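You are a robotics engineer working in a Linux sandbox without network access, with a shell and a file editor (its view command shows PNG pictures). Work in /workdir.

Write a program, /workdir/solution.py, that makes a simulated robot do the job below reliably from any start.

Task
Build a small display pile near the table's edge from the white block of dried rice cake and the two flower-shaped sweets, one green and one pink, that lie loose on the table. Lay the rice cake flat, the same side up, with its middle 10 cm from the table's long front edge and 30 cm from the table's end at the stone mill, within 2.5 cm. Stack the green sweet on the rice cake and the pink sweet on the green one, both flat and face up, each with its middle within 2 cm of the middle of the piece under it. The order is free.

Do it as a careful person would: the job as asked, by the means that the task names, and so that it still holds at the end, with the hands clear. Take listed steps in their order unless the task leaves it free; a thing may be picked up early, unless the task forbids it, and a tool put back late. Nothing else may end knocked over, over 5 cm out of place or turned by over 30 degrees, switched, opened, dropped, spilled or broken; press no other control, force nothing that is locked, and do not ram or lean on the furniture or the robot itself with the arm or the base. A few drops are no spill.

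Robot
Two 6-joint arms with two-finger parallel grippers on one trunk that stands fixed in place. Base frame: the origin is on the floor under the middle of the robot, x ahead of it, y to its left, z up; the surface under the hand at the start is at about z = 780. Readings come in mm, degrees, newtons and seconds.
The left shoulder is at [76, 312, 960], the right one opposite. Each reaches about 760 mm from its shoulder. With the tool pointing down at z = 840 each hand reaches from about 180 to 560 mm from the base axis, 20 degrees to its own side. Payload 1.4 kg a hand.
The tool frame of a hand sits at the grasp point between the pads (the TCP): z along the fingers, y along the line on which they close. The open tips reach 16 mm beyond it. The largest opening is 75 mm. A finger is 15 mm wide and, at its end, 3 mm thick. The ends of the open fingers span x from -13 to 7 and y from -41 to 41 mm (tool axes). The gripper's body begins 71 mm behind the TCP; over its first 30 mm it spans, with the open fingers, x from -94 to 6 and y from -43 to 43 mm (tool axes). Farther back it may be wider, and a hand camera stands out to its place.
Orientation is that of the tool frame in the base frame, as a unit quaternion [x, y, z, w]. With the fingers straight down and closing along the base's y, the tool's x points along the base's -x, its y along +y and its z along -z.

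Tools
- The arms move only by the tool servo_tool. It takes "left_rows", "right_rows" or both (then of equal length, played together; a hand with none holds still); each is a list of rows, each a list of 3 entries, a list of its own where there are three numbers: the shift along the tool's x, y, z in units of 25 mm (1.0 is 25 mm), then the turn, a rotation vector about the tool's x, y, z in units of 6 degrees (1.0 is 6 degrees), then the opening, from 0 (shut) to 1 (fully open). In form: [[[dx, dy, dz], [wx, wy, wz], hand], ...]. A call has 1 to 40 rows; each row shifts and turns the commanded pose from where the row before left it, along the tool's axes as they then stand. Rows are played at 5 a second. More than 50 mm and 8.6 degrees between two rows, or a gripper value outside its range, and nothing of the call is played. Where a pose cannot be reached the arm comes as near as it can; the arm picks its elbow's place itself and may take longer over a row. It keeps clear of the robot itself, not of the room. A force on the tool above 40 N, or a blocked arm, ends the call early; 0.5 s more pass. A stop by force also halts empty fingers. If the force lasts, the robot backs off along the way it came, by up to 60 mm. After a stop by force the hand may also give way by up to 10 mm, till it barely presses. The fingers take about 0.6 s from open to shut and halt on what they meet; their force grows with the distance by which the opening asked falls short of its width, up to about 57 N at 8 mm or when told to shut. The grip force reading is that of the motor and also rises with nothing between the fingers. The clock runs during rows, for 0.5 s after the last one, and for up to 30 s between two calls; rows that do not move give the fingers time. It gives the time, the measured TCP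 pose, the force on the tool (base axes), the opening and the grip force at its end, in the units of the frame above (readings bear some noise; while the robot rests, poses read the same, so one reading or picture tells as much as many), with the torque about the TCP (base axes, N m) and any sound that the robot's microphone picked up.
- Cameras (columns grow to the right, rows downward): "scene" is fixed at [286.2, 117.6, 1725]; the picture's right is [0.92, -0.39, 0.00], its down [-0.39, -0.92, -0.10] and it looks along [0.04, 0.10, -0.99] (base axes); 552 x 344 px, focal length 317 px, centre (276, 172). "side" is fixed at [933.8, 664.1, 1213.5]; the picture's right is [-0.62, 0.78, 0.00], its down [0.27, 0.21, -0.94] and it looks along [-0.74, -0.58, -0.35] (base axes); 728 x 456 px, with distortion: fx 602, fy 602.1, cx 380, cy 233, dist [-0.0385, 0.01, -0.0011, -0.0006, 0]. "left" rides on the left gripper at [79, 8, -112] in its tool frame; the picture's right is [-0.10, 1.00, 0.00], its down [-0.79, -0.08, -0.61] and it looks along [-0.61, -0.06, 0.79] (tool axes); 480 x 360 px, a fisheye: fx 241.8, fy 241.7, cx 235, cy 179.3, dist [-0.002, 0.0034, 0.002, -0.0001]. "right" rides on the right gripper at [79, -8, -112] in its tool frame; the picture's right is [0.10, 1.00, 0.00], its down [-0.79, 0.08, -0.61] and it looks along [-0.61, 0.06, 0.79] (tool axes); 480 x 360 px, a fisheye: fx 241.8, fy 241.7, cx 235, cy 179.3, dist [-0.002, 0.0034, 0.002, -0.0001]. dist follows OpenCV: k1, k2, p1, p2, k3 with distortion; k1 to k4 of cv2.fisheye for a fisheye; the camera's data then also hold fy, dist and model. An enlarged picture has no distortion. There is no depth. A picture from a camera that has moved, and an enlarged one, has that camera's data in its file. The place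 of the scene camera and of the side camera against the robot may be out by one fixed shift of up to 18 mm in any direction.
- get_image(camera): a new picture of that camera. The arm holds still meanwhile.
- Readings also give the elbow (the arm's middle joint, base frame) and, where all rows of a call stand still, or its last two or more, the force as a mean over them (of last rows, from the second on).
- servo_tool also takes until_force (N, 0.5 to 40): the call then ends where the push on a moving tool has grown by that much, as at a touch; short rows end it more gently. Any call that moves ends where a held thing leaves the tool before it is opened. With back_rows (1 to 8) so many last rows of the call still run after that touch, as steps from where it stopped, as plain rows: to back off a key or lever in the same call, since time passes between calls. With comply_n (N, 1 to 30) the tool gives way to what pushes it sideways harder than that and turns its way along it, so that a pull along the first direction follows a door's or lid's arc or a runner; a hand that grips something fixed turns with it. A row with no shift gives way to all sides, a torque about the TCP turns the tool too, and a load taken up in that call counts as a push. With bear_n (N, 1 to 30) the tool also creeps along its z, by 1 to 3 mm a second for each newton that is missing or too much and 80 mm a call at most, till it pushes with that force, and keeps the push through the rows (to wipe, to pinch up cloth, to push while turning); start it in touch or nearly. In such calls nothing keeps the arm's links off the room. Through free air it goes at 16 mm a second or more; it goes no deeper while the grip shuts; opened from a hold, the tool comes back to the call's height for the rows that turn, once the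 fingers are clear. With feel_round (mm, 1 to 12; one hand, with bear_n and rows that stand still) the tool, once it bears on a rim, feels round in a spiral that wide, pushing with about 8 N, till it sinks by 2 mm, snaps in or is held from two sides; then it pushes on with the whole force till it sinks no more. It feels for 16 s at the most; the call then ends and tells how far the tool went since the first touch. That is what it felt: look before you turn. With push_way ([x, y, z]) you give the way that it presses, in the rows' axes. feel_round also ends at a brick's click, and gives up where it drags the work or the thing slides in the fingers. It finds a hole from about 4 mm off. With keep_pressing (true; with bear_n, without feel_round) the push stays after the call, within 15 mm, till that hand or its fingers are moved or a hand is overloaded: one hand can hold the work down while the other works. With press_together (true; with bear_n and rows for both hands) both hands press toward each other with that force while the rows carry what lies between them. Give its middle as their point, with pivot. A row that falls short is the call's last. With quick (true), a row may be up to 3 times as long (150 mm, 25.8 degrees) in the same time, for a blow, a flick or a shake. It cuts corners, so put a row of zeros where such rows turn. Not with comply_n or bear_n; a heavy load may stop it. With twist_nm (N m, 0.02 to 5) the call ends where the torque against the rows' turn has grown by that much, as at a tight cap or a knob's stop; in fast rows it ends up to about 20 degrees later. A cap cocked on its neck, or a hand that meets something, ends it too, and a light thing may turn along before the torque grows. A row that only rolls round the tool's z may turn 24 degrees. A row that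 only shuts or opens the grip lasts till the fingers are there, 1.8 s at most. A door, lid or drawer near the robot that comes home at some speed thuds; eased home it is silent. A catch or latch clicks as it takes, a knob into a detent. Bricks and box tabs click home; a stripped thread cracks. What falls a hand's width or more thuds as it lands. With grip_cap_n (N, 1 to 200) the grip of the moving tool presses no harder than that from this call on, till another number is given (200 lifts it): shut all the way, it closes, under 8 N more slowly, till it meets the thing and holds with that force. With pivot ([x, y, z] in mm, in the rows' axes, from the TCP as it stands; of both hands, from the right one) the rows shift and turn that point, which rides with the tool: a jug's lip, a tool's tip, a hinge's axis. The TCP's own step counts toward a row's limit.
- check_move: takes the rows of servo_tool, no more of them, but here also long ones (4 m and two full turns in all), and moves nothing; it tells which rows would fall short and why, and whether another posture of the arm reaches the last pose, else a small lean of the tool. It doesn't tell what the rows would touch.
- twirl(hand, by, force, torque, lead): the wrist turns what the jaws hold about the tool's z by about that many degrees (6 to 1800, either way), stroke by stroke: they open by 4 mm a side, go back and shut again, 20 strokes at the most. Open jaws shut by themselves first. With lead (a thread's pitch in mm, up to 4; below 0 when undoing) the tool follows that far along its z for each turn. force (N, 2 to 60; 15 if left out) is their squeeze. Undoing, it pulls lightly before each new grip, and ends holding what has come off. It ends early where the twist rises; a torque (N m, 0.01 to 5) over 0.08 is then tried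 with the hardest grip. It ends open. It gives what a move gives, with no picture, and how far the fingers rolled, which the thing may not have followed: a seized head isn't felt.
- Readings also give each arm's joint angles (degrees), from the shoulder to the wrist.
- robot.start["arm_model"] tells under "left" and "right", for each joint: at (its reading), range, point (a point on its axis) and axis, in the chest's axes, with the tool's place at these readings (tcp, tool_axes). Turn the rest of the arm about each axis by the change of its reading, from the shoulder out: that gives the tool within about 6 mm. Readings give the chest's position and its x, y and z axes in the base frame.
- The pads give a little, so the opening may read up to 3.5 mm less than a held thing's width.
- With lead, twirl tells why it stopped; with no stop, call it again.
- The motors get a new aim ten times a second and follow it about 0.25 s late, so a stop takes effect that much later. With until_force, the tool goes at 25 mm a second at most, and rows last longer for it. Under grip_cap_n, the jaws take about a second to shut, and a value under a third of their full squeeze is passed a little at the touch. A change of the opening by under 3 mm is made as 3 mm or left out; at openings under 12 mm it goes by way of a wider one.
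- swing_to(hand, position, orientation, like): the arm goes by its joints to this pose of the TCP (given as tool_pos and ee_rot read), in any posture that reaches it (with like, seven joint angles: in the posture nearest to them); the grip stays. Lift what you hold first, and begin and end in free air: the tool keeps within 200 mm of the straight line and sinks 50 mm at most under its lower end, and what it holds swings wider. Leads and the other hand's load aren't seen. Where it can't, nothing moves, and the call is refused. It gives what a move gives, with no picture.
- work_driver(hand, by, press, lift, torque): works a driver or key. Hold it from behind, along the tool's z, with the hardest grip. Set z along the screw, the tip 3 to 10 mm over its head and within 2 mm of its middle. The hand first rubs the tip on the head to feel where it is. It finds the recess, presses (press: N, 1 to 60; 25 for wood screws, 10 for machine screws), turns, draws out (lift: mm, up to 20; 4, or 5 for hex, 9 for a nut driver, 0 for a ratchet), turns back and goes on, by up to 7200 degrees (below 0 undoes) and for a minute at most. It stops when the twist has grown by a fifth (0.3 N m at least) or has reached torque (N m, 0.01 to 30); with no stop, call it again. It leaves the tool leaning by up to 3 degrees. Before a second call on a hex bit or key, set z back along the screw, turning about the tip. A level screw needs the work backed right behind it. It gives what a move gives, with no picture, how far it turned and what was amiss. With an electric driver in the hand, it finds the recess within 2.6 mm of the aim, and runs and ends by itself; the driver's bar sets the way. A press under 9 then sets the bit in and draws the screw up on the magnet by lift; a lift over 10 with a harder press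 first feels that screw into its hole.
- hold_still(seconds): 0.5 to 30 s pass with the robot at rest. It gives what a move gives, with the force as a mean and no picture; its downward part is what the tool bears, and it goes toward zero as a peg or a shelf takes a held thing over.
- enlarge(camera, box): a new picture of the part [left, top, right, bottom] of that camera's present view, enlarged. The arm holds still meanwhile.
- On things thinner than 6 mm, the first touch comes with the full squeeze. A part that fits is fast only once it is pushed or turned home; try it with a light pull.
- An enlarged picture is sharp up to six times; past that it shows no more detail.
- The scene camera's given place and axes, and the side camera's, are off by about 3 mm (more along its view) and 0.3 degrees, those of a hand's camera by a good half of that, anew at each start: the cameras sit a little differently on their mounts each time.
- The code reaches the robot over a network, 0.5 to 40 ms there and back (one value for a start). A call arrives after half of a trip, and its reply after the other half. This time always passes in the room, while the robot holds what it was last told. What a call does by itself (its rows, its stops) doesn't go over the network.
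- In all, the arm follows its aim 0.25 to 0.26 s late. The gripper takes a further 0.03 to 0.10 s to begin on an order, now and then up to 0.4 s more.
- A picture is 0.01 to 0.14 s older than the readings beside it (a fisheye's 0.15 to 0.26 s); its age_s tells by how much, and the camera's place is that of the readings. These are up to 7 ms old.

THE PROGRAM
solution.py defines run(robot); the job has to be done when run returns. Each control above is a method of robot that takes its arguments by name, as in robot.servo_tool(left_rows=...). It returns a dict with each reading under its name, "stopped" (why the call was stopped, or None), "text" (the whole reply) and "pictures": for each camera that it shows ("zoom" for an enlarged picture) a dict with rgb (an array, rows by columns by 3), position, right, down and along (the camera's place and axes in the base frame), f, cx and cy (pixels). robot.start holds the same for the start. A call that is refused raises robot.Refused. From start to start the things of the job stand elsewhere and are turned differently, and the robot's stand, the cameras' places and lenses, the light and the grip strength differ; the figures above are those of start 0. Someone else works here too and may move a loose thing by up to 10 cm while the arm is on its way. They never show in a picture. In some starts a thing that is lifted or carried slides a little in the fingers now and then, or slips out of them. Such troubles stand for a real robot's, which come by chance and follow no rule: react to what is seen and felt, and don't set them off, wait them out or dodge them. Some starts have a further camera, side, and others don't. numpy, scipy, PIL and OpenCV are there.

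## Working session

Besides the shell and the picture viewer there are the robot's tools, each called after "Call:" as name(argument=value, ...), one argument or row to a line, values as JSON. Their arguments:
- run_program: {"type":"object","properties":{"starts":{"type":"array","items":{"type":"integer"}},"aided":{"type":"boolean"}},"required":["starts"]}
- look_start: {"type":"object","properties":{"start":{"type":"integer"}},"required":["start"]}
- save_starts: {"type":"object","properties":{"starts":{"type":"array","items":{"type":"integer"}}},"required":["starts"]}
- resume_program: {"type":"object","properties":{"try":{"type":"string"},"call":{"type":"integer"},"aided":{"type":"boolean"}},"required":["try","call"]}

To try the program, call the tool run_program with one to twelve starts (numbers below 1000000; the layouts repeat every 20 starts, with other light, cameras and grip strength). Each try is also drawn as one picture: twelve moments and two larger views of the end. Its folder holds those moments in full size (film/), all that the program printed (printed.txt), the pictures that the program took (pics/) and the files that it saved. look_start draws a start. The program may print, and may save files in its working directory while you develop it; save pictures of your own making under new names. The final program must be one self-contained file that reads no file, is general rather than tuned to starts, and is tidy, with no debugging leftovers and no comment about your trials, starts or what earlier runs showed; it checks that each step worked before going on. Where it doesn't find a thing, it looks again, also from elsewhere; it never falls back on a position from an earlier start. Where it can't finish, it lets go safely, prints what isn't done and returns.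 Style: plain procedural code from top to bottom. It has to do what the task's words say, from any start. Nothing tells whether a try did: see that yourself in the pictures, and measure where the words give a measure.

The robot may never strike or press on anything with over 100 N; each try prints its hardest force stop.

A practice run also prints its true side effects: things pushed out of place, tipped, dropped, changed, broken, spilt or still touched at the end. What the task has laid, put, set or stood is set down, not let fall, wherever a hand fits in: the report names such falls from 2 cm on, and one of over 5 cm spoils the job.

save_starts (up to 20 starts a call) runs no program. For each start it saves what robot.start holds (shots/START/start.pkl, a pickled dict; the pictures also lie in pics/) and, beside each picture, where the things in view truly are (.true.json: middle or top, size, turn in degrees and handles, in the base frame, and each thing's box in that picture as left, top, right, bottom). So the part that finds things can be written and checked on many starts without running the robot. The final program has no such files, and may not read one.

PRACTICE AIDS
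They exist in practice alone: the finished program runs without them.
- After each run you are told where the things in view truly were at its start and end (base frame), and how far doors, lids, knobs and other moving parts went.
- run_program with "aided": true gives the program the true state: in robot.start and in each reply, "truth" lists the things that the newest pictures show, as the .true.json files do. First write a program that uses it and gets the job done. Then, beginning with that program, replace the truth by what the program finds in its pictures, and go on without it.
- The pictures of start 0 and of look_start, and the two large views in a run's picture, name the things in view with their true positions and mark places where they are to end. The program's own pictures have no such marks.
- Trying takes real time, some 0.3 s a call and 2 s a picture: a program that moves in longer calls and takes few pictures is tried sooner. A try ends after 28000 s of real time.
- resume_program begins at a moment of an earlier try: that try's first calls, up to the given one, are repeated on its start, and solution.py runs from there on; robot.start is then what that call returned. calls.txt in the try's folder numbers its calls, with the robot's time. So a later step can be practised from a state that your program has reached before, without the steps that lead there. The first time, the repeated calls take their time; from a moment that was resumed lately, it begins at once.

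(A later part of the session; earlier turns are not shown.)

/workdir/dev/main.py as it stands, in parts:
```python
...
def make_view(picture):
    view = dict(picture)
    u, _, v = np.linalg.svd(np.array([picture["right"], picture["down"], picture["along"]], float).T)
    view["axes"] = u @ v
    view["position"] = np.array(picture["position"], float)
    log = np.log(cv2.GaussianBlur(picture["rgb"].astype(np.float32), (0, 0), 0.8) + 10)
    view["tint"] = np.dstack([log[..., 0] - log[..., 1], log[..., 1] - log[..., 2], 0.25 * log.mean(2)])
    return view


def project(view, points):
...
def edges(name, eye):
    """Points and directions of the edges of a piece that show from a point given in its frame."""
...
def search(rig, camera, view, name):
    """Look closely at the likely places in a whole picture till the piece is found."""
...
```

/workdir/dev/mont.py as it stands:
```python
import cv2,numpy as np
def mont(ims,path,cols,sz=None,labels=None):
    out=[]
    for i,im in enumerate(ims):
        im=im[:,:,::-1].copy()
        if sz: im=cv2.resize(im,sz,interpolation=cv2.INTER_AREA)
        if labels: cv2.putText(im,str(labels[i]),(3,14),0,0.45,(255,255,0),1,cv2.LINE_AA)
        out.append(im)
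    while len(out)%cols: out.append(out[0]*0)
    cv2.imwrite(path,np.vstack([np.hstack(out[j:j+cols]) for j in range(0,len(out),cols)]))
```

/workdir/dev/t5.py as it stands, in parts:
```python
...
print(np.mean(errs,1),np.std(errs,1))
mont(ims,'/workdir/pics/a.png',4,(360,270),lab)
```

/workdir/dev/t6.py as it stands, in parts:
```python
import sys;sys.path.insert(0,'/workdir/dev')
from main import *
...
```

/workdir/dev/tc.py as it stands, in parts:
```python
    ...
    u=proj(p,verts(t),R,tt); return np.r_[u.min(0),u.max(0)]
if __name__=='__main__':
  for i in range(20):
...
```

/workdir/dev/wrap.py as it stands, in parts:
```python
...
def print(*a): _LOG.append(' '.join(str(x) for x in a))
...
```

```bash
cd /workdir && cat > dev/show.py <<'E'
import sys,re
t=open(f'/workdir/runs/{sys.argv[1]}/dbg.txt').read().split('\n')
a=int(sys.argv[2]) if len(sys.argv)>2 else 0; b=int(sys.argv[3]) if len(sys.argv)>3 else 9999
n=0;last=None
for l in t:
    m=re.match(r'#(\d+)',l)
    if m: n=int(m.group(1))
    if not a<=n<=b: continue
    if ' enlarge ' in l or ' get_image ' in l:
        cam=re.search(r"camera': '(\w)",l).group(1)
        tr=re.findall(r"\('(\w)[^']*', array\(\[([^\]]*)\]\), (-?\d+)\)",l)
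        s=' '.join(f"{x}({re.sub(r'[ .]','',p)};{y})" for x,p,y in tr)
        l=f"#{n} pic {cam} "+(s if s!=last else '');last=s
    print(re.sub(r' +',' ',l).replace(', ',',')[:170])
E
python dev/show.py 004_start5 0 112
```

```text
#1 t2.8 l rows11 [ 278.3 519.8 1002.4] F[-3.2,-2.9,-1.7] w75.0 g0.1 j[-45,18,0,78,83,90,0] 
#2 t5.3 r rows10 [ 280.2 -518.5 1001.3] F[-5.1,6.6,-3.7] w75.0 g0.1 j[-45,18,0,78,83,90,0] 
#3 pic s d(317,81,787;-128) p(418,31,786;-58) p(387,-108,786;152)
#4 pic s 
 > find_in cake [328.3 75.6 780. ] up[-0.1 -0. ] yaw52 s0.84 c0.02
#5 pic s 
 > find_in green [428.5 26.6 780. ] up[-0. -0.] yaw13 s0.91 c0.07
#6 pic s 
 > find_in pink [ 398.9 -113.4 780. ] up[-0. 0.] yaw8 s0.92 c0.05
 > find_goal [ 329.6 -175.1 780. ]
 > plan_carry {'cost': 0.2,'hand': 'right','tilt': 15.0,'yaw': 52.3,'place_yaw': 12.4}
#7 t11.3 r rows16 [325.8 72.4 936.8] F[-4.2,-6.4,-1.9] w62.1 g0.2 j[54,38,0,63,64,89,0] 
#8 t12.5 r rows3 [327.1 72.9 872. ] F[-1.6,-3.8,1.0] w62.1 g0.0 j[54,40,0,74,50,91,2] 
#9 pic r 
 > find_in cake [309.5 99.1 790.2] up[ 0.2 -2.8] yaw56 s0.83 c0.17
#10 t14.3 r rows5 [309.5 92.6 849.5] F[0.5,0.1,0.7] w62.1 g0.0 j[57,41,0,78,44,90,2] 
#11 pic r d(382,154,787;-131) p(418,31,786;-58) p(387,-108,786;152)
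 > find_in None
 > pick_up None
#12 t16.1 r rows5 [308.2 89.5 904. ] F[0.0,-0.7,-2.2] w62.1 g0.1 j[57,40,0,68,57,89,2] 
#13 t17.0 r rows2 [309.1 90.2 922.4] F[-0.2,-1.5,-2.3] w62.1 g0.0 j[57,40,0,64,61,89,2] 
#14 t20.7 r rows16 [ 278. -516.8 999.4] F[-2.8,4.0,-1.7] w75.0 g0.0 j[-45,18,0,79,83,89,-1] 
 > carry False
#15 pic s 
#16 pic s 
 > find_in cake [394. 148.5 780. ] up[-0.1 -0. ] yaw49 s0.80 c0.04
#17 pic s 
#18 pic s 
 > find_in cake [394. 148.4 780. ] up[-0.1 -0. ] yaw49 s0.79 c0.04
#19 pic s 
 > find_in green [428.5 26.6 780. ] up[-0. -0.] yaw13 s0.91 c0.07
#20 pic s 
 > find_in pink [ 398.9 -113.4 780. ] up[-0. 0.] yaw8 s0.92 c0.05
 > plan_carry {'cost': 3.7,'hand': 'right','tilt': 30.0,'yaw': 49.1,'place_yaw': 12.4}
#21 t27.6 r rows16 [397.2 139.9 933.3] F[-6.0,-7.9,-2.1] w62.1 g0.1 j[52,49,0,48,53,90,0] 
#22 t28.7 r rows3 [388.8 144.6 868.7] F[-0.3,1.0,2.0] w62.1 g0.1 j[54,50,0,61,40,92,3] 
#23 pic r 
 > find_in cake [376. 171.3 795.4] up[-0.6 -4.7] yaw53 s0.85 c0.03
#24 t30.4 r rows4 [371.4 158.3 841.3] F[2.6,2.8,-1.2] w62.1 g0.1 j[56,48,0,71,28,91,4] 
#25 pic r 
 > find_in cake [376.3 172.6 794.3] up[-1.2 -5.3] yaw53 s0.81 c0.04
#26 t31.7 r rows3 [372.4 167.5 836. ] F[2.8,2.6,0.4] w62.1 g0.2 j[56,48,0,73,22,89,4] 
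#27 pic r 
 > find_in cake [376. 171.8 794.1] up[-1.2 -4.9] yaw53 s0.79 c0.05
#28 t33.7 r rows6 [371.6 166.4 818.2] F[-1.2,-2.5,1.4] w62.1 g0.1 j[56,50,0,75,19,90,4] 
#29 pic r 
 > find_in cake [375.8 170.4 793.3] up[-1.3 -4.4] yaw53 s0.75 c0.04
#30 t35.0 r rows3 [371.7 164.2 810.4] F[-1.9,-3.2,1.2] w62.1 g0.0 j[56,51,0,75,20,90,4] 
#31 pic r 
 > find_in cake [376.1 170.4 792.8] up[-1.3 -4.9] yaw53 s0.76 c0.04
#32 t38.6 r rows6 [371.4 164.9 810.3] F[-1.8,-5.2,2.0] w32.1 g6.7 j[56,51,0,74,20,91,4] 
 > pick_up None
#33 t40.6 r rows6 [371.5 164.9 810.3] F[-1.1,-1.6,0.7] w60.3 g0.0 j[56,51,0,74,20,91,4] 
#34 t42.5 r rows7 [370.9 164.2 901.1] F[2.2,1.2,-0.7] w60.3 g0.1 j[56,47,0,59,41,90,4] 
#35 t43.4 r rows2 [371.1 164.4 923. ] F[-1.4,-4.0,-2.2] w60.3 g0.0 j[56,47,0,55,45,90,4] 
#36 t47.4 r rows17 [ 276.1 -517.4 1002.9] F[-3.7,2.9,-2.7] w75.0 g0.1 j[-46,17,0,79,83,89,0] 
 > carry False
#37 pic s d(383,153,787;-130) p(418,31,786;-58) p(387,-108,786;152)
#38 pic s 
 > find_in cake [395.1 147.9 780. ] up[-0.1 -0. ] yaw49 s0.81 c0.03
#39 pic s 
#40 pic s 
 > find_in cake [395.1 147.9 780. ] up[-0.1 -0. ] yaw49 s0.80 c0.03
#41 pic s 
 > find_in green [428.5 26.6 780. ] up[-0. -0.] yaw85 s0.91 c0.07
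#42 pic s 
 > find_in pink [ 398.9 -113.4 780. ] up[-0. 0.] yaw8 s0.93 c0.05
 > plan_carry {'cost': 3.7,'hand': 'right','tilt': 30.0,'yaw': 49.5,'place_yaw': 12.4}
#43 t54.2 r rows16 [396.3 140.8 933.7] F[-7.8,-10.3,-3.6] w63.0 g0.0 j[52,49,0,48,53,90,0] 
#44 t55.4 r rows3 [389.6 142.6 864.8] F[-0.3,-2.6,0.7] w63.0 g0.1 j[54,50,0,62,39,92,3] 
#45 pic r 
 > find_in cake [377. 170.3 795.5] up[-0.8 -4.5] yaw53 s0.85 c0.03
#46 t57.0 r rows4 [372.4 158.6 846. ] F[3.1,4.6,-0.4] w63.0 g0.0 j[56,48,0,70,28,90,4] 
#47 pic r 
 > find_in cake [377.6 172.4 794.5] up[-1.3 -5.3] yaw53 s0.83 c0.05
#48 t58.4 r rows3 [375. 167.4 838.1] F[2.0,1.8,0.1] w63.0 g0.1 j[56,48,0,73,22,90,4] 
#49 pic r 
 > find_in cake [377.5 171.2 794.3] up[-1.1 -5.1] yaw53 s0.79 c0.05
#50 t60.5 r rows7 [372.4 166.2 815.9] F[-1.6,-3.4,1.8] w63.0 g0.1 j[56,50,0,75,20,89,3] 
#51 pic r 
 > find_in cake [377. 169.5 793.3] up[-1.1 -4.6] yaw53 s0.75 c0.04
#52 t61.9 r rows3 [372. 163.9 811.4] F[-1.8,-2.2,0.4] w63.0 g0.1 j[56,51,0,75,20,89,3] 
#53 pic r 
 > find_in cake [377.9 169.5 793. ] up[-1.4 -4.6] yaw53 s0.75 c0.04
#54 t65.6 r rows6 [372.4 163.5 810.6] F[-0.1,-2.2,1.6] w33.6 g4.0 j[56,51,0,75,20,90,3] 
 > pick_up cake [377.9 169.5 793. ] up[-1.4 -4.6] yaw53 s0.75 c0.04
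#55 t66.8 r rows3 [368.7 156.8 817.1] F[-2.9,-3.3,-1.7] w33.6 g4.1 j[56,50,0,73,25,90,3] 
#56 t67.9 r rows3 [368.8 158. 844.9] F[0.6,1.2,-3.0] w33.6 g5.0 j[56,48,0,71,29,90,3] 
#57 t71.9 r rows17 [ 304. -150.2 845.9] F[2.7,2.9,-1.1] w33.6 g4.2 j[34,-7,0,148,5,98,16] 
#58 pic r d(315,-159,827;-166) p(418,31,786;-58) p(387,-108,786;152)
 > find_in cake [ 342.8 -138.9 821.5] up[ 1. -3.2] yaw18 s0.76 c0.04
 > held_piece cake [ 342.8 -138.9 821.5] up[ 1. -3.2] yaw18 s0.76 c0.04
#59 t73.8 r rows7 [ 275.4 -163.4 832.6] F[2.8,1.3,0.1] w33.6 g4.7 j[37,-14,0,159,-1,102,17] ["right hand out of reach,approached as far as the arm can: row 6 (row 6: the 
#60 pic r d(289,-174,814;-166) p(418,31,786;-58) p(387,-108,786;152)
 > find_in cake [ 318.5 -152.3 811.6] up[ 0. -1.9] yaw19 s0.64 c0.04
 > held_piece cake [ 318.5 -152.3 811.6] up[ 0. -1.9] yaw19 s0.64 c0.04
#61 t74.8 r rows3 [ 275.3 -163.4 832.6] F[2.3,1.4,-0.6] w33.6 g4.6 j[37,-14,0,159,-1,102,17] ["right hand out of reach,approached as far as the arm can: row 1 (row 1: the
#62 t75.8 r rows2 [ 275.6 -163. 832.6] F[3.9,0.1,-0.5] w33.6 g4.0 j[37,-14,0,159,-2,102,17] 
 low cake 15.5 -0.5
#63 t76.7 r rows2 [ 275.6 -163.1 832.5] F[2.9,1.2,-0.1] w33.6 g4.4 j[37,-14,0,159,-2,102,17] 
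 low cake 15.5 -0.1
#64 t77.6 r rows2 [ 275.5 -163.1 832.5] F[2.4,-0.1,-0.9] w33.6 g4.4 j[37,-14,0,159,-2,102,17] 
 low cake 15.6 -0.9
#65 t78.6 r rows2 [ 275.5 -163.1 832.5] F[2.4,0.8,-0.7] w33.6 g4.4 j[37,-14,0,159,-2,102,17] 
 low cake 15.6 -0.7
#66 t79.5 r rows2 [ 275.4 -163.1 832.5] F[2.1,0.3,-0.8] w33.6 g4.1 j[37,-14,0,159,-2,102,17] 
 low cake 15.6 -0.8
#67 t80.4 r rows2 [ 275.4 -163.1 832.4] F[2.0,1.2,-0.6] w33.6 g4.4 j[37,-14,0,159,-2,102,17] 
 low cake 15.5 -0.6
#68 t81.4 r rows2 [ 275.3 -163.1 832.4] F[2.4,1.3,0.0] w33.6 g4.1 j[37,-14,0,159,-2,102,17] 
 low cake 15.5 0.0
#69 t82.3 r rows2 [ 275.3 -163.1 832.4] F[3.5,0.5,-0.9] w33.6 g4.5 j[37,-14,0,159,-2,102,17] 
 low cake 15.5 -0.9
#70 t84.7 r rows6 [ 275.9 -162.8 833.1] F[2.5,0.5,-1.1] w55.5 g0.1 j[38,-14,0,159,-2,102,17] 
 > set_down cake [ 311.5 -152.6 795.5] up[ 0. -1.9] yaw19 s0.64 c0.04
#71 t86.4 r rows6 [ 273.8 -164.2 914.8] F[1.2,0.3,-2.1] w55.5 g0.1 j[38,-28,0,146,25,102,17] 
#72 t89.3 r rows12 [ 281.3 -517.2 1003.8] F[-3.0,2.3,-0.7] w74.4 g0.1 j[-45,18,0,78,84,89,0] 
 > carry True
#73 pic s d(290,-174,787;-166) p(418,31,786;-58) p(387,-108,786;152)
#74 pic s 
 > find_in cake [ 300.4 -178.5 780. ] up[-0.1 0.1] yaw13 s0.83 c0.03
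#75 pic s 
#76 pic s 
 > find_in cake [ 300.4 -178.5 780. ] up[-0.1 0.1] yaw13 s0.82 c0.03
#77 pic s 
 > find_in green [428.5 26.6 780. ] up[-0. -0.] yaw13 s0.91 c0.06
#78 pic s 
 > find_in pink [ 398.9 -113.4 780. ] up[-0. 0.] yaw8 s0.92 c0.05
 > plan_carry {'cost': 0.3,'hand': 'right','tilt': 15.0,'yaw': 13.3,'place_yaw': 12.4}
#79 t94.8 r rows12 [ 297.5 -181.9 931.8] F[-1.5,-1.3,-0.1] w61.5 g0.0 j[26,-5,0,119,50,90,0] 
#80 t95.9 r rows3 [ 300.5 -179.4 872.4] F[0.7,-1.4,0.7] w61.5 g0.1 j[27,0,0,129,36,94,12] 
#81 pic r 
 > find_in cake [ 289.3 -161.2 785.2] up[-3.1 -3.9] yaw16 s0.92 c0.03
#82 t97.5 r rows4 [ 281.3 -168.3 840.9] F[2.1,0.9,-0.7] w61.5 g0.0 j[30,-1,0,139,24,92,14] 
#83 pic r 
 > find_in cake [ 288.3 -160.9 785.6] up[-3.2 -4. ] yaw16 s0.81 c0.05
#84 t98.8 r rows3 [ 284.2 -162.9 823.5] F[0.4,-1.6,1.7] w61.5 g0.0 j[30,1,0,142,17,92,14] 
#85 pic r 
 > find_in cake [ 287.4 -162. 785.4] up[-2.8 -4. ] yaw17 s0.84 c0.05
#86 t100.5 r rows5 [ 283.9 -162.9 804.7] F[0.0,-0.6,2.1] w61.5 g0.0 j[30,5,0,143,12,92,14] 
#87 pic r 
 > find_in cake [ 286.4 -163.7 784.7] up[-1.6 -3.8] yaw17 s0.81 c0.04
#88 t104.0 r rows6 [ 282.5 -163.6 803. ] F[-2.8,-0.1,-0.1] w32.1 g6.7 j[30,5,0,144,12,91,14] 
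 > pick_up None
#89 t106.0 r rows6 [ 282.7 -162.7 803.2] F[0.3,0.2,1.4] w60.0 g0.0 j[30,5,0,144,12,91,14] 
#90 t107.9 r rows7 [ 279.9 -164.7 913.8] F[0.2,-0.3,-2.1] w60.0 g0.0 j[30,-9,0,128,43,91,14] 
#91 t108.8 r rows2 [ 280.3 -164.3 920. ] F[0.5,-0.2,-1.6] w60.0 g0.0 j[30,-9,0,126,44,91,14] 
#92 t111.6 r rows11 [ 280.1 -517.6 1004.5] F[-2.4,1.7,-1.6] w75.0 g0.1 j[-45,18,0,78,84,89,0] 
 > carry False
#93 pic s d(290,-173,787;-166) p(418,31,786;-58) p(387,-108,786;152)
#94 pic s 
 > find_in cake [ 300.2 -177.5 780. ] up[-0.1 0.1] yaw14 s0.87 c0.03
#95 pic s 
#96 pic s 
 > find_in cake [ 300.2 -177.5 780. ] up[-0.1 0.1] yaw14 s0.86 c0.03
#97 pic s 
 > find_in green [428.5 26.6 780. ] up[-0. -0.] yaw13 s0.90 c0.07
#98 pic s 
 > find_in pink [ 398.9 -113.4 780. ] up[-0. 0.] yaw8 s0.92 c0.05
 > plan_carry {'cost': 0.3,'hand': 'right','tilt': 15.0,'yaw': 13.8,'place_yaw': 12.4}
#99 t117.1 r rows12 [ 298.4 -180.5 931.7] F[-1.7,-1.1,0.5] w62.1 g0.0 j[26,-4,0,119,50,90,0] 
#100 t118.2 r rows3 [ 299.6 -179.2 872. ] F[0.2,-0.8,2.0] w62.1 g0.1 j[27,0,0,129,36,94,12] 
#101 pic r 
 > find_in cake [ 289.7 -160.6 784.6] up[-3.5 -3.8] yaw16 s0.92 c0.03
#102 t119.8 r rows4 [ 280.3 -167.6 839.4] F[2.9,0.9,-0.6] w62.1 g0.0 j[30,-2,0,140,23,92,14] 
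#103 pic r 
 > find_in cake [ 288.4 -159.6 785.2] up[-3.8 -4.1] yaw17 s0.85 c0.04
#104 t121.2 r rows3 [ 285.4 -161.8 824.5] F[0.6,-0.6,2.0] w62.1 g0.0 j[31,1,0,142,17,92,14] 
#105 pic r 
 > find_in cake [ 287.4 -160.8 785. ] up[-3. -4.2] yaw17 s0.85 c0.05
#106 t123.1 r rows6 [ 280.7 -162.8 802.2] F[-1.5,0.1,1.5] w62.1 g0.5 j[30,5,0,144,12,91,14] 
#107 pic r 
 > find_in cake [ 286.4 -162.6 784.5] up[-1.8 -4. ] yaw17 s0.79 c0.04
#108 t126.5 r rows6 [ 281.2 -162.9 802.2] F[-3.0,0.0,0.6] w33.6 g4.6 j[30,5,0,144,12,91,13] 
 > pick_up cake [ 286.4 -162.6 784.5] up[-1.8 -4. ] yaw17 s0.79 c0.04
#109 t127.6 r rows3 [ 278.3 -163.9 825.2] F[1.6,-0.3,-2.2] w33.6 g4.3 j[30,1,0,141,19,91,14] 
#110 t128.6 r rows2 [ 276.8 -164.9 828.7] F[1.2,-0.7,-2.7] w33.6 g4.6 j[30,0,0,141,21,91,14] 
#111 t129.7 r rows3 [ 315.4 -155.9 835.5] F[-1.6,-0.3,0.1] w33.6 g4.0 j[28,6,0,134,20,91,12] 
#112 pic r d(323,-164,820;-167) p(418,31,786;-58) p(387,-108,786;152)
 > find_in cake [ 325.2 -157.1 814.9] up[-5.5 -3.6] yaw14 s0.67 c0.04
 > held_piece cake [ 325.2 -157.1 814.9] up[-5.5 -3.6] yaw14 s0.67 c0.04
```

```bash
cd /workdir && grep -a '^#59' runs/004_start5/dbg.txt; python dev/show.py 004_start5 112 200 | grep -v 'pic s $' | cut -c1-120 | grep -v 'low '; cat runs/004_start5/printed.txt | head; tail -5 runs/004_start5/calls.txt
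```

```text
#59 t73.8 r rows7 [ 275.4 -163.4  832.6] F[2.8, 1.3, 0.1] w33.6 g4.7 j[37, -14, 0, 159, -1, 102, 17]  ["right hand out of reach, approached as far as the arm can: row 6 (row 6: the arm would meet the robot's body; short by 6.0 mm and 1.0 degrees)"]
#112 pic r d(323,-164,820;-167) p(418,31,786;-58) p(387,-108,786;152)
 > find_in cake [ 325.2 -157.1 814.9] up[-5.5 -3.6] yaw14 s0.67 c0.04
 > held_piece cake [ 325.2 -157.1 814.9] up[-5.5 -3.6] yaw14 s0.67 c0.04
#113 t131.3 r rows4 [ 309.2 -159.1 819.5] F[-3.2,-1.1,-1.0] w33.6 g4.3 j[27,9,0,134,20,89,12] 
#114 pic r d(316,-167,805;-166) p(418,31,786;-58) p(387,-108,786;152)
 > find_in cake [ 315.8 -154.2 799.3] up[-1.6 -6.8] yaw17 s0.62 c0.00
 > held_piece cake [ 317.7 -159.9 798.6] up[-2.5 -4.1] yaw14 s0.64 c0.04
#115 t132.6 r rows3 [ 309.3 -158.4 812.1] F[-4.7,-1.4,1.1] w33.6 g4.5 j[27,11,0,134,19,88,12] 
#116 t133.6 r rows2 [ 310.3 -158.1 810.3] F[-1.7,-0.3,0.5] w33.6 g4.4 j[27,11,0,134,19,88,12] 
#117 t134.5 r rows2 [ 311.1 -157.7 808.6] F[-2.0,-0.2,0.9] w33.6 g4.6 j[27,12,0,134,18,88,12] 
#118 t135.5 r rows2 [ 312.3 -156.9 806.3] F[-1.7,-0.7,1.1] w33.6 g4.2 j[27,12,0,134,18,88,12] 
#119 t136.4 r rows2 [ 313.9 -155.8 804.3] F[-0.6,-0.2,1.6] w33.6 g4.7 j[27,13,0,134,17,88,12] 
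#120 t137.3 r rows2 [ 314.1 -156.1 803.4] F[-0.7,0.5,2.7] w33.6 g5.0 j[27,13,0,134,17,88,12] 
#121 t138.3 r rows2 [ 314.2 -155.9 801.7] F[-0.4,0.3,4.4] w33.6 g3.8 j[27,13,0,134,16,88,12] 
#122 t139.2 r rows2 [ 314.2 -155.9 801.4] F[-2.1,-0.2,7.1] w33.6 g4.4 j[27,13,0,134,16,88,12] 
#123 t140.2 r rows2 [ 314.3 -156. 801. ] F[-2.6,-1.1,8.7] w33.6 g4.4 j[27,13,0,134,16,88,12] 
#124 t142.1 r rows6 [ 312. -147.4 802.7] F[-3.2,1.6,9.5] w55.2 g0.1 j[28,13,0,134,16,87,12] 
 > set_down cake [ 319.1 -158.2 784.6] up[-2.5 -4.1] yaw14 s0.64 c0.04
#125 t144.0 r rows7 [ 311. -153. 905.2] F[-0.2,-0.4,-2.6] w55.5 g0.1 j[28,1,0,120,43,88,12] 
#126 t145.0 r rows2 [ 310.9 -152.6 919.8] F[1.6,0.1,-2.6] w55.5 g0.0 j[28,0,0,118,46,88,12] 
#127 t147.5 r rows10 [ 279.1 -516.5 1005.7] F[-3.9,3.0,-2.7] w75.0 g0.1 j[-45,17,0,78,83,89,0] 
 > carry True
#128 pic s d(320,-161,787;-167) p(418,31,786;-58) p(387,-108,786;152)
 > find_in cake [ 330.3 -165.7 780. ] up[0. 0.1] yaw13 s0.81 c0.03
 > find_in cake [ 330.3 -165.7 780. ] up[0. 0.1] yaw13 s0.80 c0.03
 > find_in green [428.5 26.6 780. ] up[-0. -0.] yaw85 s0.91 c0.07
 > find_in pink [ 398.9 -113.4 780. ] up[-0. 0.] yaw8 s0.93 c0.05
 > plan_carry {'cost': 0.3,'hand': 'right','tilt': 15.0,'yaw': 49.3,'place_yaw': 13.2}
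#134 t154.1 r rows14 [431.4 21.5 933.7] F[-8.9,-7.4,-2.5] w54.0 g0.0 j[41,49,0,44,71,90,0] 
#135 t155.2 r rows3 [425. 20.7 861.2] F[-0.6,-0.9,-1.3] w54.0 g0.0 j[41,50,0,60,57,88,-8] 
#136 pic r 
 > find_in green [415.6 49.8 788.6] up[-2.1 -6.1] yaw16 s0.86 c0.08
#137 t156.7 r rows4 [412.6 40.5 848.6] F[4.9,4.0,0.6] w54.0 g0.0 j[43,44,0,74,41,85,-8] 
#138 pic r 
 > find_in green [415.8 50.1 789.4] up[-3.1 -6.5] yaw16 s0.83 c0.09
#139 t158.2 r rows4 [414.2 45.6 834. ] F[2.2,0.8,1.2] w54.0 g0.0 j[43,44,0,78,36,85,-8] 
#140 pic r 
 > find_in green [415.4 49. 788.6] up[-3. -6.3] yaw17 s0.82 c0.10
#141 t160.3 r rows7 [412.7 45.3 812. ] F[-0.1,-0.8,1.9] w54.0 g0.0 j[43,46,0,80,33,85,-8] 
#142 pic r 
 > find_in green [414.8 47.2 787.6] up[-2.5 -6.4] yaw16 s0.80 c0.12
#143 t161.6 r rows3 [410.1 42.8 805. ] F[-1.3,-0.4,1.7] w54.0 g0.2 j[43,47,0,80,33,85,-8] 
#144 pic r 
 > find_in green [414.6 46.5 787.7] up[-2.5 -6.7] yaw16 s0.77 c0.12
#145 t164.9 r rows6 [411.4 42.6 804.5] F[-1.8,-3.2,0.7] w31.5 g7.8 j[43,47,0,80,33,85,-8] 
 > pick_up green [414.6 46.5 787.7] up[-2.5 -6.7] yaw16 s0.77 c0.12
#146 t166.0 r rows3 [407.1 38. 826.5] F[0.3,-0.8,-1.8] w31.5 g7.7 j[43,45,0,76,40,85,-8] 
#147 t166.9 r rows2 [408.2 39. 843.2] F[0.5,0.8,-2.7] w31.5 g7.6 j[43,44,0,74,42,85,-8] 
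#148 t169.9 r rows12 [ 312. -140.1 846.5] F[0.2,1.7,-2.3] w31.5 g7.5 j[32,4,0,133,22,94,15] 
#149 pic r d(320,-161,787;-167) p(319,-150,830;-93) p(387,-108,786;152)
 > find_in green [ 318.4 -139.8 828.5] up[-5.5 -4. ] yaw54 s0.78 c0.14
 > held_piece green [ 318.4 -139.8 828.5] up[-5.5 -4. ] yaw54 s0.78 c0.14
 > find_in cake [ 320.3 -148.2 784.8] up[-3.3 -4.9] yaw16 s0.76 c0.03
#150 t171.6 r rows4 [ 315.7 -151.4 837. ] F[-1.0,0.5,2.2] w31.5 g7.5 j[29,5,0,134,19,91,13] 
#151 pic r d(320,-161,787;-167) p(323,-161,821;-94) p(387,-108,786;152)
 > find_in green [ 321.4 -150.7 819.7] up[-4. -5.9] yaw53 s0.76 c0.14
 > held_piece green [ 321.6 -150.6 819.6] up[-4. -6.] yaw53 s0.77 c0.14
 > find_in cake [ 320.4 -150.5 786.1] up[-5.6 -4. ] yaw15 s0.71 c0.04
#152 t173.1 r rows3 [ 312.2 -152.4 823.9] F[-0.2,-0.8,1.5] w31.5 g8.1 j[30,6,0,137,16,94,14] 
#153 t174.0 r rows2 [ 312.3 -152. 822. ] F[0.0,-0.9,1.3] w31.5 g7.6 j[30,6,0,137,15,94,14] 
#154 t174.9 r rows2 [ 312.5 -152.4 818.8] F[-0.5,-1.0,0.5] w31.5 g8.2 j[30,7,0,137,14,94,14] 
#155 t175.9 r rows2 [ 313. -152.2 817.6] F[-0.3,-0.9,3.2] w31.5 g7.6 j[30,7,0,137,14,94,14] 
#156 t176.8 r rows2 [ 313.1 -151.6 816.4] F[-0.2,-1.4,2.1] w31.5 g7.6 j[30,7,0,138,13,94,14] 
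#157 t177.8 r rows2 [ 313.1 -151.3 815.1] F[-0.7,-0.4,6.3] w31.5 g8.5 j[30,8,0,138,13,94,14] 
#158 t178.7 r rows2 [ 313.3 -151.5 814.4] F[-1.9,-2.0,8.0] w31.5 g7.1 j[30,8,0,138,13,94,14] 
#159 t179.6 r rows2 [ 313.5 -151.6 813.4] F[-1.8,-1.5,9.7] w31.5 g7.9 j[30,8,0,138,13,94,14] 
#160 t180.6 r rows2 [ 313.7 -151.6 812.4] F[-2.7,-1.3,11.5] w31.5 g7.2 j[30,8,0,138,12,94,14] 
#161 t182.5 r rows6 [ 316. -158.3 812.1] F[-0.7,-3.7,10.6] w53.1 g0.0 j[30,8,0,138,13,96,13] 
 > set_down green [ 318.9 -151.5 801. ] up[-4. -6.] yaw53 s0.77 c0.14
#162 t184.5 r rows7 [ 312.6 -157. 904. ] F[-0.1,-0.2,-2.1] w53.4 g0.1 j[30,-3,0,125,37,94,13] 
#163 t185.4 r rows2 [ 313.2 -156.7 919.8] F[0.1,1.0,-2.1] w53.4 g0.0 j[30,-4,0,122,41,94,13] 
#164 t188.1 r rows11 [ 278.6 -518. 1002.5] F[-2.8,4.1,-3.0] w75.0 g0.1 j[-45,18,0,78,83,89,-1] 
 > carry True
#165 pic s d(321,-160,785;-167) p(322,-162,798;-94) p(387,-108,786;152)
 > find_in cake [ 330.8 -164.4 780. ] up[-0.1 0. ] yaw12 s0.78 c0.03
 > find_in green [ 335.4 -167.9 780. ] up[-0. 0.] yaw51 s0.83 c0.07
 > find_in pink [ 398.9 -113.4 780. ] up[-0. 0.] yaw8 s0.92 c0.05
 > plan_carry {'cost': 0.8,'hand': 'right','tilt': 15.0,'yaw': 43.7,'place_yaw': 13.3}
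#169 t193.3 r rows12 [ 397.6 -117.9 930.5] F[-4.4,-2.4,-1.0] w54.0 g0.0 j[28,21,0,90,54,90,0] 
#170 t194.6 r rows4 [ 401.1 -116.2 874.4] F[-3.0,-1.3,1.0] w54.0 g0.0 j[28,24,0,99,42,86,-15] 
#171 pic r 
 > find_in pink [390. -94.5 786.9] up[-2.7 -5.5] yaw11 s0.91 c0.07
#172 t196.2 r rows4 [ 382.2 -103.4 837. ] F[3.9,0.7,0.4] w54.0 g0.1 j[30,23,0,110,29,82,-16] 
#173 pic r 
 > find_in pink [389.2 -94.4 787.4] up[-3.7 -5.9] yaw11 s0.88 c0.07
#174 t197.4 r rows3 [ 385.1 -100.4 825.1] F[2.2,1.1,0.5] w54.0 g0.1 j[30,23,0,114,22,82,-16] 
#175 pic r 
 > find_in pink [388.6 -95.7 787.3] up[-3.8 -5.6] yaw11 s0.84 c0.07
#176 t199.2 r rows5 [386.9 -98. 812.1] F[0.9,-0.2,2.5] w54.0 g0.0 j[30,25,0,115,19,82,-16] 
#177 pic r 
 > find_in pink [387.7 -96.7 786.7] up[-3.4 -5.6] yaw11 s0.82 c0.07
#178 t200.4 r rows3 [384.7 -99.7 804.5] F[-1.3,-0.5,1.0] w54.0 g0.0 j[30,26,0,115,18,83,-16] 
#179 pic r 
 > find_in pink [387.5 -97. 786.1] up[-3.4 -5.5] yaw11 s0.80 c0.07
#180 t203.9 r rows6 [ 383.4 -102. 802.9] F[-0.9,0.2,0.2] w31.5 g7.0 j[30,26,0,115,19,83,-16] 
 > pick_up pink [387.5 -97. 786.1] up[-3.4 -5.5] yaw11 s0.80 c0.07
#181 t205.3 r rows4 [ 379.6 -103.5 843.8] F[0.4,-0.2,-0.9] w31.5 g7.5 j[30,21,0,111,29,83,-16] 
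#182 t206.2 r rows2 [ 379.6 -103.7 852.4] F[-0.5,-1.0,-1.8] w31.5 g7.1 j[30,20,0,110,31,83,-16] 
#183 t208.0 r rows6 [ 318.7 -145.3 857. ] F[3.1,1.1,-0.2] w31.5 g7.1 j[31,4,0,130,26,94,14] 
#184 pic r d(321,-160,785;-167) p(322,-162,798;-94) p(327,-155,841;123)
 > find_in pink [ 329.4 -143.8 837.1] up[-5.3 -3.6] yaw54 s0.79 c0.09
 > held_piece pink [ 329.4 -143.8 837.1] up[-5.3 -3.6] yaw54 s0.79 c0.09
 > find_in green [ 322.4 -147.8 796.8] up[-3.2 -3.8] yaw53 s0.82 c0.11
#185 t209.6 r rows4 [ 312.4 -148.6 847.9] F[0.2,0.5,2.7] w31.5 g6.8 j[30,4,0,132,24,92,14] 
#186 pic r d(321,-160,785;-167) p(322,-162,798;-94) p(320,-156,832;123)
 > find_in pink [ 319.9 -147.7 829.8] up[-3.9 -4.1] yaw53 s0.76 c0.09
 > held_piece pink [ 319.9 -147.7 829.8] up[-3.9 -4.1] yaw53 s0.76 c0.09
 > find_in green [ 322. -149.1 796.3] up[-3.3 -4.6] yaw53 s0.68 c0.11
#187 t211.0 r rows3 [ 312.7 -151.5 831.8] F[-0.8,0.4,2.2] w31.5 g6.8 j[29,6,0,134,20,92,13] 
#188 t211.9 r rows2 [ 312.4 -152. 828.8] F[-0.4,1.6,1.7] w31.5 g7.6 j[29,7,0,134,19,92,13] 
#189 t212.9 r rows2 [ 313.1 -151.6 827.1] F[0.0,1.4,2.3] w31.5 g6.8 j[29,7,0,134,19,92,13] 
#190 t213.8 r rows2 [ 313.1 -151.4 826.4] F[-1.7,0.3,3.2] w31.5 g7.2 j[29,7,0,134,18,92,13] 
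#191 t214.8 r rows2 [ 313.4 -151.2 825.4] F[-1.7,0.5,4.6] w31.5 g6.5 j[29,7,0,135,18,92,13] 
#192 t215.7 r rows2 [ 313.9 -151.1 824.1] F[-0.7,0.5,5.6] w31.5 g7.0 j[29,8,0,135,18,92,13] 
#193 t216.6 r rows2 [ 314.3 -150.9 823.6] F[-1.2,-0.1,7.9] w31.5 g7.3 j[29,8,0,135,18,92,13] 
#194 t217.6 r rows2 [ 314.7 -150.4 823.4] F[-1.7,-0.6,10.2] w31.5 g6.9 j[30,8,0,135,17,92,13] 
#195 t218.5 r rows2 [ 314.8 -150.4 822.8] F[-2.3,-0.8,12.3] w31.5 g7.0 j[30,8,0,135,17,92,13] 
#196 t220.4 r rows6 [ 313.2 -151.5 811.6] F[0.1,0.3,1.6] w53.4 g0.1 j[29,10,0,136,15,92,13] 
 > set_down pink [ 321.3 -150. 808.2] up[-3.9 -4.1] yaw53 s0.76 c0.09
#197 t222.4 r rows7 [ 311.7 -153. 913. ] F[-0.2,0.3,-2.1] w53.4 g0.0 j[29,-2,0,121,42,92,13] 
#198 t223.3 r rows2 [ 311.2 -153. 919.6] F[0.3,0.8,-1.7] w53.4 g0.0 j[29,-2,0,120,43,92,13] 
#199 t226.1 r rows11 [ 280.6 -519. 1003.1] F[-0.9,0.8,0.1] w75.0 g0.0 j[-45,18,0,78,83,89,0] 
 > carry True
333 lines;   > carry True
195 218.5 s servo_tool
196 220.4 s servo_tool
197 222.4 s servo_tool
198 223.3 s servo_tool
199 226.1 s servo_tool
```

View /workdir/runs/004_start5/film.png

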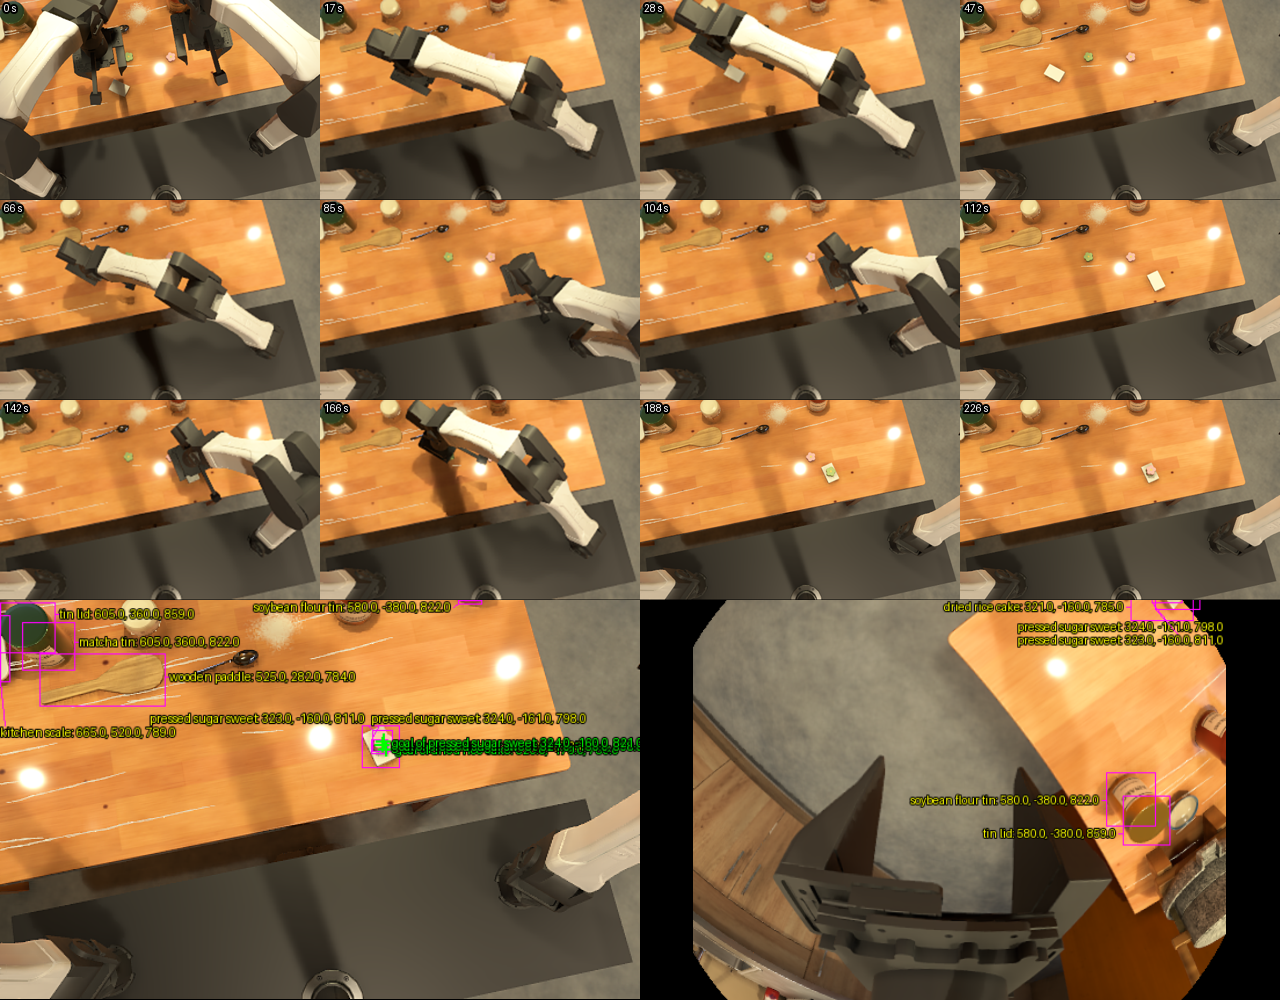

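```bash
cd /workdir && for s in 1 5 10; do grep -a 'low ' runs/004_start$s/dbg.txt | awk '{printf "%s%s/%s ", (NR%8==1? "\n" $2 " ":""), $3, $4}'; done; echo; python dev/show.py 004_start10 0 75 | grep -v 'pic . $' | cut -c1-150 | head -70; cat > dev/fits.py <<'E'
import sys;sys.path.insert(0,'/workdir/dev')
from mont import *
from main import *
import pickle
def draw(view,piece,im,col=(0,255,255)):
    P,_=edges(piece['name'],(view['position']-piece['foot'])@piece['axes'])
    for u in project(view,piece['foot']+P@piece['axes'].T): cv2.circle(im,tuple(np.round((u-.5)*8).astype(int)),9,col,-1,cv2.LINE_AA,3)
if __name__=='__main__':
    F=pickle.load(open(f'/workdir/runs/{sys.argv[1]}/fits.pkl','rb'))
    want=[int(x) for x in sys.argv[2].split(',')]
    ims=[]
    for n in want:
        E=[e for e in F if e['view']['n']==n]
        im=E[0]['view']['rgb'].copy()
        for e in E:
            if e['out']: draw(e['view'],e['out'],im,(0,255,255) if e['fn']=='find_in' else (0,0,255))
        ims.append(im)
    sz=int(sys.argv[3]) if len(sys.argv)>3 else 400
    mont(ims,'/workdir/pics/a.png',min(len(ims),1600//sz),(sz,sz),want)
E
python dev/fits.py 004_start5 53,58,107,114,144,149,151,186
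```

```text
cake 4.6/0.3 2.9/1.4 1.1/1.4 -1.2/1.5 -3.3/0.9 -6.8/1.7 -9.5/2.0 -10.5/2.0 
green 7.4/1.0 6.9/1.0 5.1/2.0 1.9/2.4 -0.8/0.6 -2.2/2.5 -3.2/2.8 -4.0/4.6 
pink 3.2/1.3 1.0/2.3 -0.1/3.5 -1.1/4.8 -1.9/6.4 -2.4/7.2 -3.9/7.4 -5.5/7.0 
cake 15.5/-0.5 15.5/-0.1 15.6/-0.9 15.6/-0.7 15.6/-0.8 15.5/-0.6 15.5/0.0 15.5/-0.9 
cake 4.8/0.5 3.0/0.9 0.6/1.1 -1.5/1.6 -2.4/2.7 -4.1/4.4 -4.4/7.1 -4.8/8.7 
green 3.8/1.3 0.6/0.5 -0.7/3.2 -1.9/2.1 -3.2/6.3 -3.9/8.0 -4.9/9.7 -5.9/11.5 
pink 2.6/1.7 0.8/2.3 0.1/3.2 -0.9/4.6 -2.3/5.6 -2.8/7.9 -3.0/10.2 -3.6/12.3 
#1 t2.6 l rows10 [ 277.7 518.3 1002.1] F[-4.5,-3.7,-3.4] w75.0 g0.1 j[-45,18,0,79,83,91,0] 
#2 t4.9 r rows9 [ 277.5 -518.1 1003.1] F[-3.3,3.1,-2.5] w75.0 g0.2 j[-45,18,0,79,83,90,0] 
#3 pic s d(260,99,787;-34) p(375,-5,786;86) p(248,20,786;172)
 > find_in cake [263.9 92.7 780. ] up[-0. -0.1] yaw146 s0.86 c0.14
 > find_in green [378.8 -11.7 780. ] up[-0. -0.] yaw14 s0.92 c0.07
 > find_in pink [253.2 14.1 780. ] up[ 0. -0.] yaw29 s0.92 c0.02
#7 t9.8 r rows11 [ 293.3 -203.2 981.7] F[-1.7,-1.7,-0.3] w0.0 g43.7 j[20,5,0,99,76,90,10] 
 > find_in cake [275. 116.5 797.6] up[-2.1 -5.2] yaw143 s0.85 c0.10
 > find_in green [385.6 8.8 792.7] up[-2.2 -4.7] yaw12 s0.86 c0.06
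 > find_in pink [260.9 39.4 792.2] up[-1.8 -5.2] yaw26 s0.89 c0.03
#12 t11.8 r rows3 [ 272.9 -150.1 980.2] F[-3.6,-2.2,-1.2] w0.0 g43.8 j[30,6,0,99,76,90,30] 
 > find_in cake [269.6 117.4 798.1] up[-1.9 -5.4] yaw143 s0.88 c0.11
 > find_in green [380.5 10.6 790.2] up[-1.8 -4.5] yaw12 s0.88 c0.06
 > find_in pink [255.6 41. 791.5] up[-1.1 -5. ] yaw26 s0.89 c0.02
#17 t14.0 r rows4 [ 285.7 -246.7 979.8] F[5.5,1.5,2.1] w0.0 g44.1 j[14,1,0,104,75,90,-5] 
 > find_in cake [278.8 114. 797.3] up[-2.1 -5.2] yaw143 s0.81 c0.09
 > find_in green [390.1 6.1 793.8] up[-2.5 -4.8] yaw12 s0.85 c0.06
 > find_in pink [265. 35.9 793.4] up[-2.1 -4.9] yaw26 s0.89 c0.02
#22 t16.2 r rows4 [ 310.9 -223. 982. ] F[-2.2,-0.3,-0.8] w0.0 g44.0 j[15,7,0,97,76,90,14] 
 > find_in cake [278.2 114.9 798.2] up[-2.4 -5.7] yaw143 s0.86 c0.06
 > find_in green [388.6 7.9 793.1] up[-2.5 -4.5] yaw12 s0.83 c0.06
 > find_in pink [264. 38.7 791.8] up[-2.2 -5.2] yaw26 s0.90 c0.03
#27 t19.3 r rows8 [ 280.3 -518.8 1002.3] F[0.8,-0.3,0.7] w74.6 g0.0 j[-45,18,0,78,83,90,0] 
 > end_by_hand -420.264209686301
 > find_goal [ 324. -119.4 780. ]
 > plan_carry {'cost': 0.7,'hand': 'left','tilt': 15.0,'yaw': -34.0,'place_yaw': -57.8}
#28 t23.0 l rows15 [260. 96. 933.8] F[-0.9,1.5,-0.1] w62.0 g0.1 j[45,0,0,115,50,89,0] 
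#29 t24.1 l rows3 [267.1 91.4 875.7] F[-0.4,0.7,1.5] w62.0 g0.0 j[45,4,0,124,36,93,10] 
 > find_in cake [261.7 91.4 783.5] up[-2.8 1.7] yaw145 s0.93 c0.07
#31 t25.8 l rows4 [254.8 96.7 840.2] F[-0.7,1.3,1.3] w62.0 g0.1 j[47,4,0,133,25,94,12] 
#32 pic l d(297,47,787;-41) p(375,-5,786;86) p(248,20,786;172)
 > find_in None
 > pick_up None
#33 t27.8 l rows6 [252.8 100.1 913.2] F[0.4,0.6,-3.0] w62.0 g0.0 j[47,-3,0,122,44,94,11] 
#34 t28.7 l rows2 [253. 99.3 920.5] F[1.1,-0.2,-2.4] w62.0 g0.0 j[47,-3,0,121,46,94,12] 
#35 t31.9 l rows13 [ 277.6 517.4 1005.4] F[-3.4,-3.0,-3.3] w75.0 g0.1 j[-45,18,0,78,84,89,-1] 
 > carry False
 > find_in cake [300.8 40.9 780. ] up[-0.1 -0.1] yaw139 s0.84 c0.05
 > find_in cake [300.8 40.9 780. ] up[-0.1 -0.1] yaw139 s0.84 c0.05
 > find_in green [378.8 -11.8 780. ] up[-0. -0.] yaw14 s0.91 c0.07
 > find_in pink [253.2 14.1 780. ] up[ 0. -0.] yaw29 s0.93 c0.02
 > plan_carry {'cost': 4.4,'hand': 'right','tilt': 15.0,'yaw': 48.6,'place_yaw': 17.2}
#42 t38.9 r rows16 [298. 39.3 931.7] F[1.9,2.6,1.2] w74.6 g0.1 j[55,27,0,81,56,90,0] 
#43 t40.1 r rows3 [299.4 39.5 873.2] F[0.7,-0.5,1.2] w74.6 g0.1 j[55,30,0,90,45,91,5] 
 > find_in cake [287.9 65.1 783.4] up[-1.3 -5.7] yaw137 s0.85 c0.25
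#45 t42.0 r rows5 [285.4 52.6 835.6] F[0.9,0.3,-0.8] w74.6 g0.1 j[57,30,0,99,31,91,11] 
 > find_in cake [287. 63.8 782.6] up[ 0.5 -5.1] yaw137 s0.77 c0.20
#47 t43.4 r rows3 [283.7 58.1 822.6] F[-1.2,-0.3,1.1] w74.6 g0.1 j[57,32,0,100,29,90,11] 
 > find_in cake [287.8 61.6 782.4] up[ 0.8 -4.5] yaw136 s0.76 c0.18
#49 t45.3 r rows6 [284.6 59.6 803.3] F[-1.7,-2.4,1.7] w74.6 g0.0 j[57,35,0,100,27,89,10] 
 > find_in cake [287.9 59.2 782.2] up[ 2.2 -4.2] yaw137 s0.78 c0.18
#51 t48.5 r rows6 [285.3 60. 803. ] F[-0.1,-1.4,0.1] w51.4 g3.3 j[57,36,0,99,27,89,10] 
 > pick_up None
#52 t50.4 r rows7 [284.4 57.7 906.8] F[0.1,-0.8,-2.9] w51.4 g3.3 j[57,28,0,85,49,89,10] 
#53 t51.4 r rows2 [284.5 58.5 920.5] F[-0.2,0.1,-3.2] w51.4 g3.5 j[57,28,0,83,52,89,10] 
#54 t54.9 r rows15 [ 281.6 -517.2 1001.8] F[-2.6,3.0,-3.4] w75.0 g0.0 j[-45,18,0,78,83,89,0] ['heard: thud']
 > carry False
#55 pic s d(292,42,787;-43) p(375,-5,786;86) p(248,20,786;172)
 > find_in cake [295.3 36. 780. ] up[-0.1 -0.1] yaw137 s0.83 c0.05
 > find_in cake [295.3 35.9 780. ] up[-0.1 -0.1] yaw136 s0.83 c0.05
 > find_in green [378.8 -11.8 780. ] up[-0. -0.] yaw14 s0.91 c0.07
 > find_in pink [253.2 14.1 780. ] up[ 0. -0.] yaw29 s0.93 c0.02
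 > plan_carry {'cost': 4.4,'hand': 'right','tilt': 15.0,'yaw': 46.5,'place_yaw': 17.2}
#61 t62.0 r rows16 [290.8 33.2 932.4] F[-3.2,-4.6,-2.6] w75.0 g0.1 j[55,25,0,84,56,90,0] 
#62 t63.1 r rows3 [294. 33. 875.2] F[0.3,0.1,1.5] w75.0 g0.0 j[55,28,0,92,44,92,8] 
 > find_in cake [283. 59.9 783.3] up[-2. -5.] yaw134 s0.79 c0.25
#64 t65.0 r rows5 [280.7 50.3 840.6] F[1.4,1.7,1.6] w75.0 g0.1 j[57,29,0,101,31,93,14] 
 > find_in cake [280.9 58.8 782.4] up[ 0.7 -4.5] yaw135 s0.75 c0.21
#66 t66.3 r rows3 [276.5 51.7 815.6] F[-1.6,-2.6,-0.3] w75.0 g0.1 j[57,32,0,101,28,91,13] 
 > find_in cake [282.2 56.4 781.5] up[ 1.2 -4.5] yaw134 s0.75 c0.18
```

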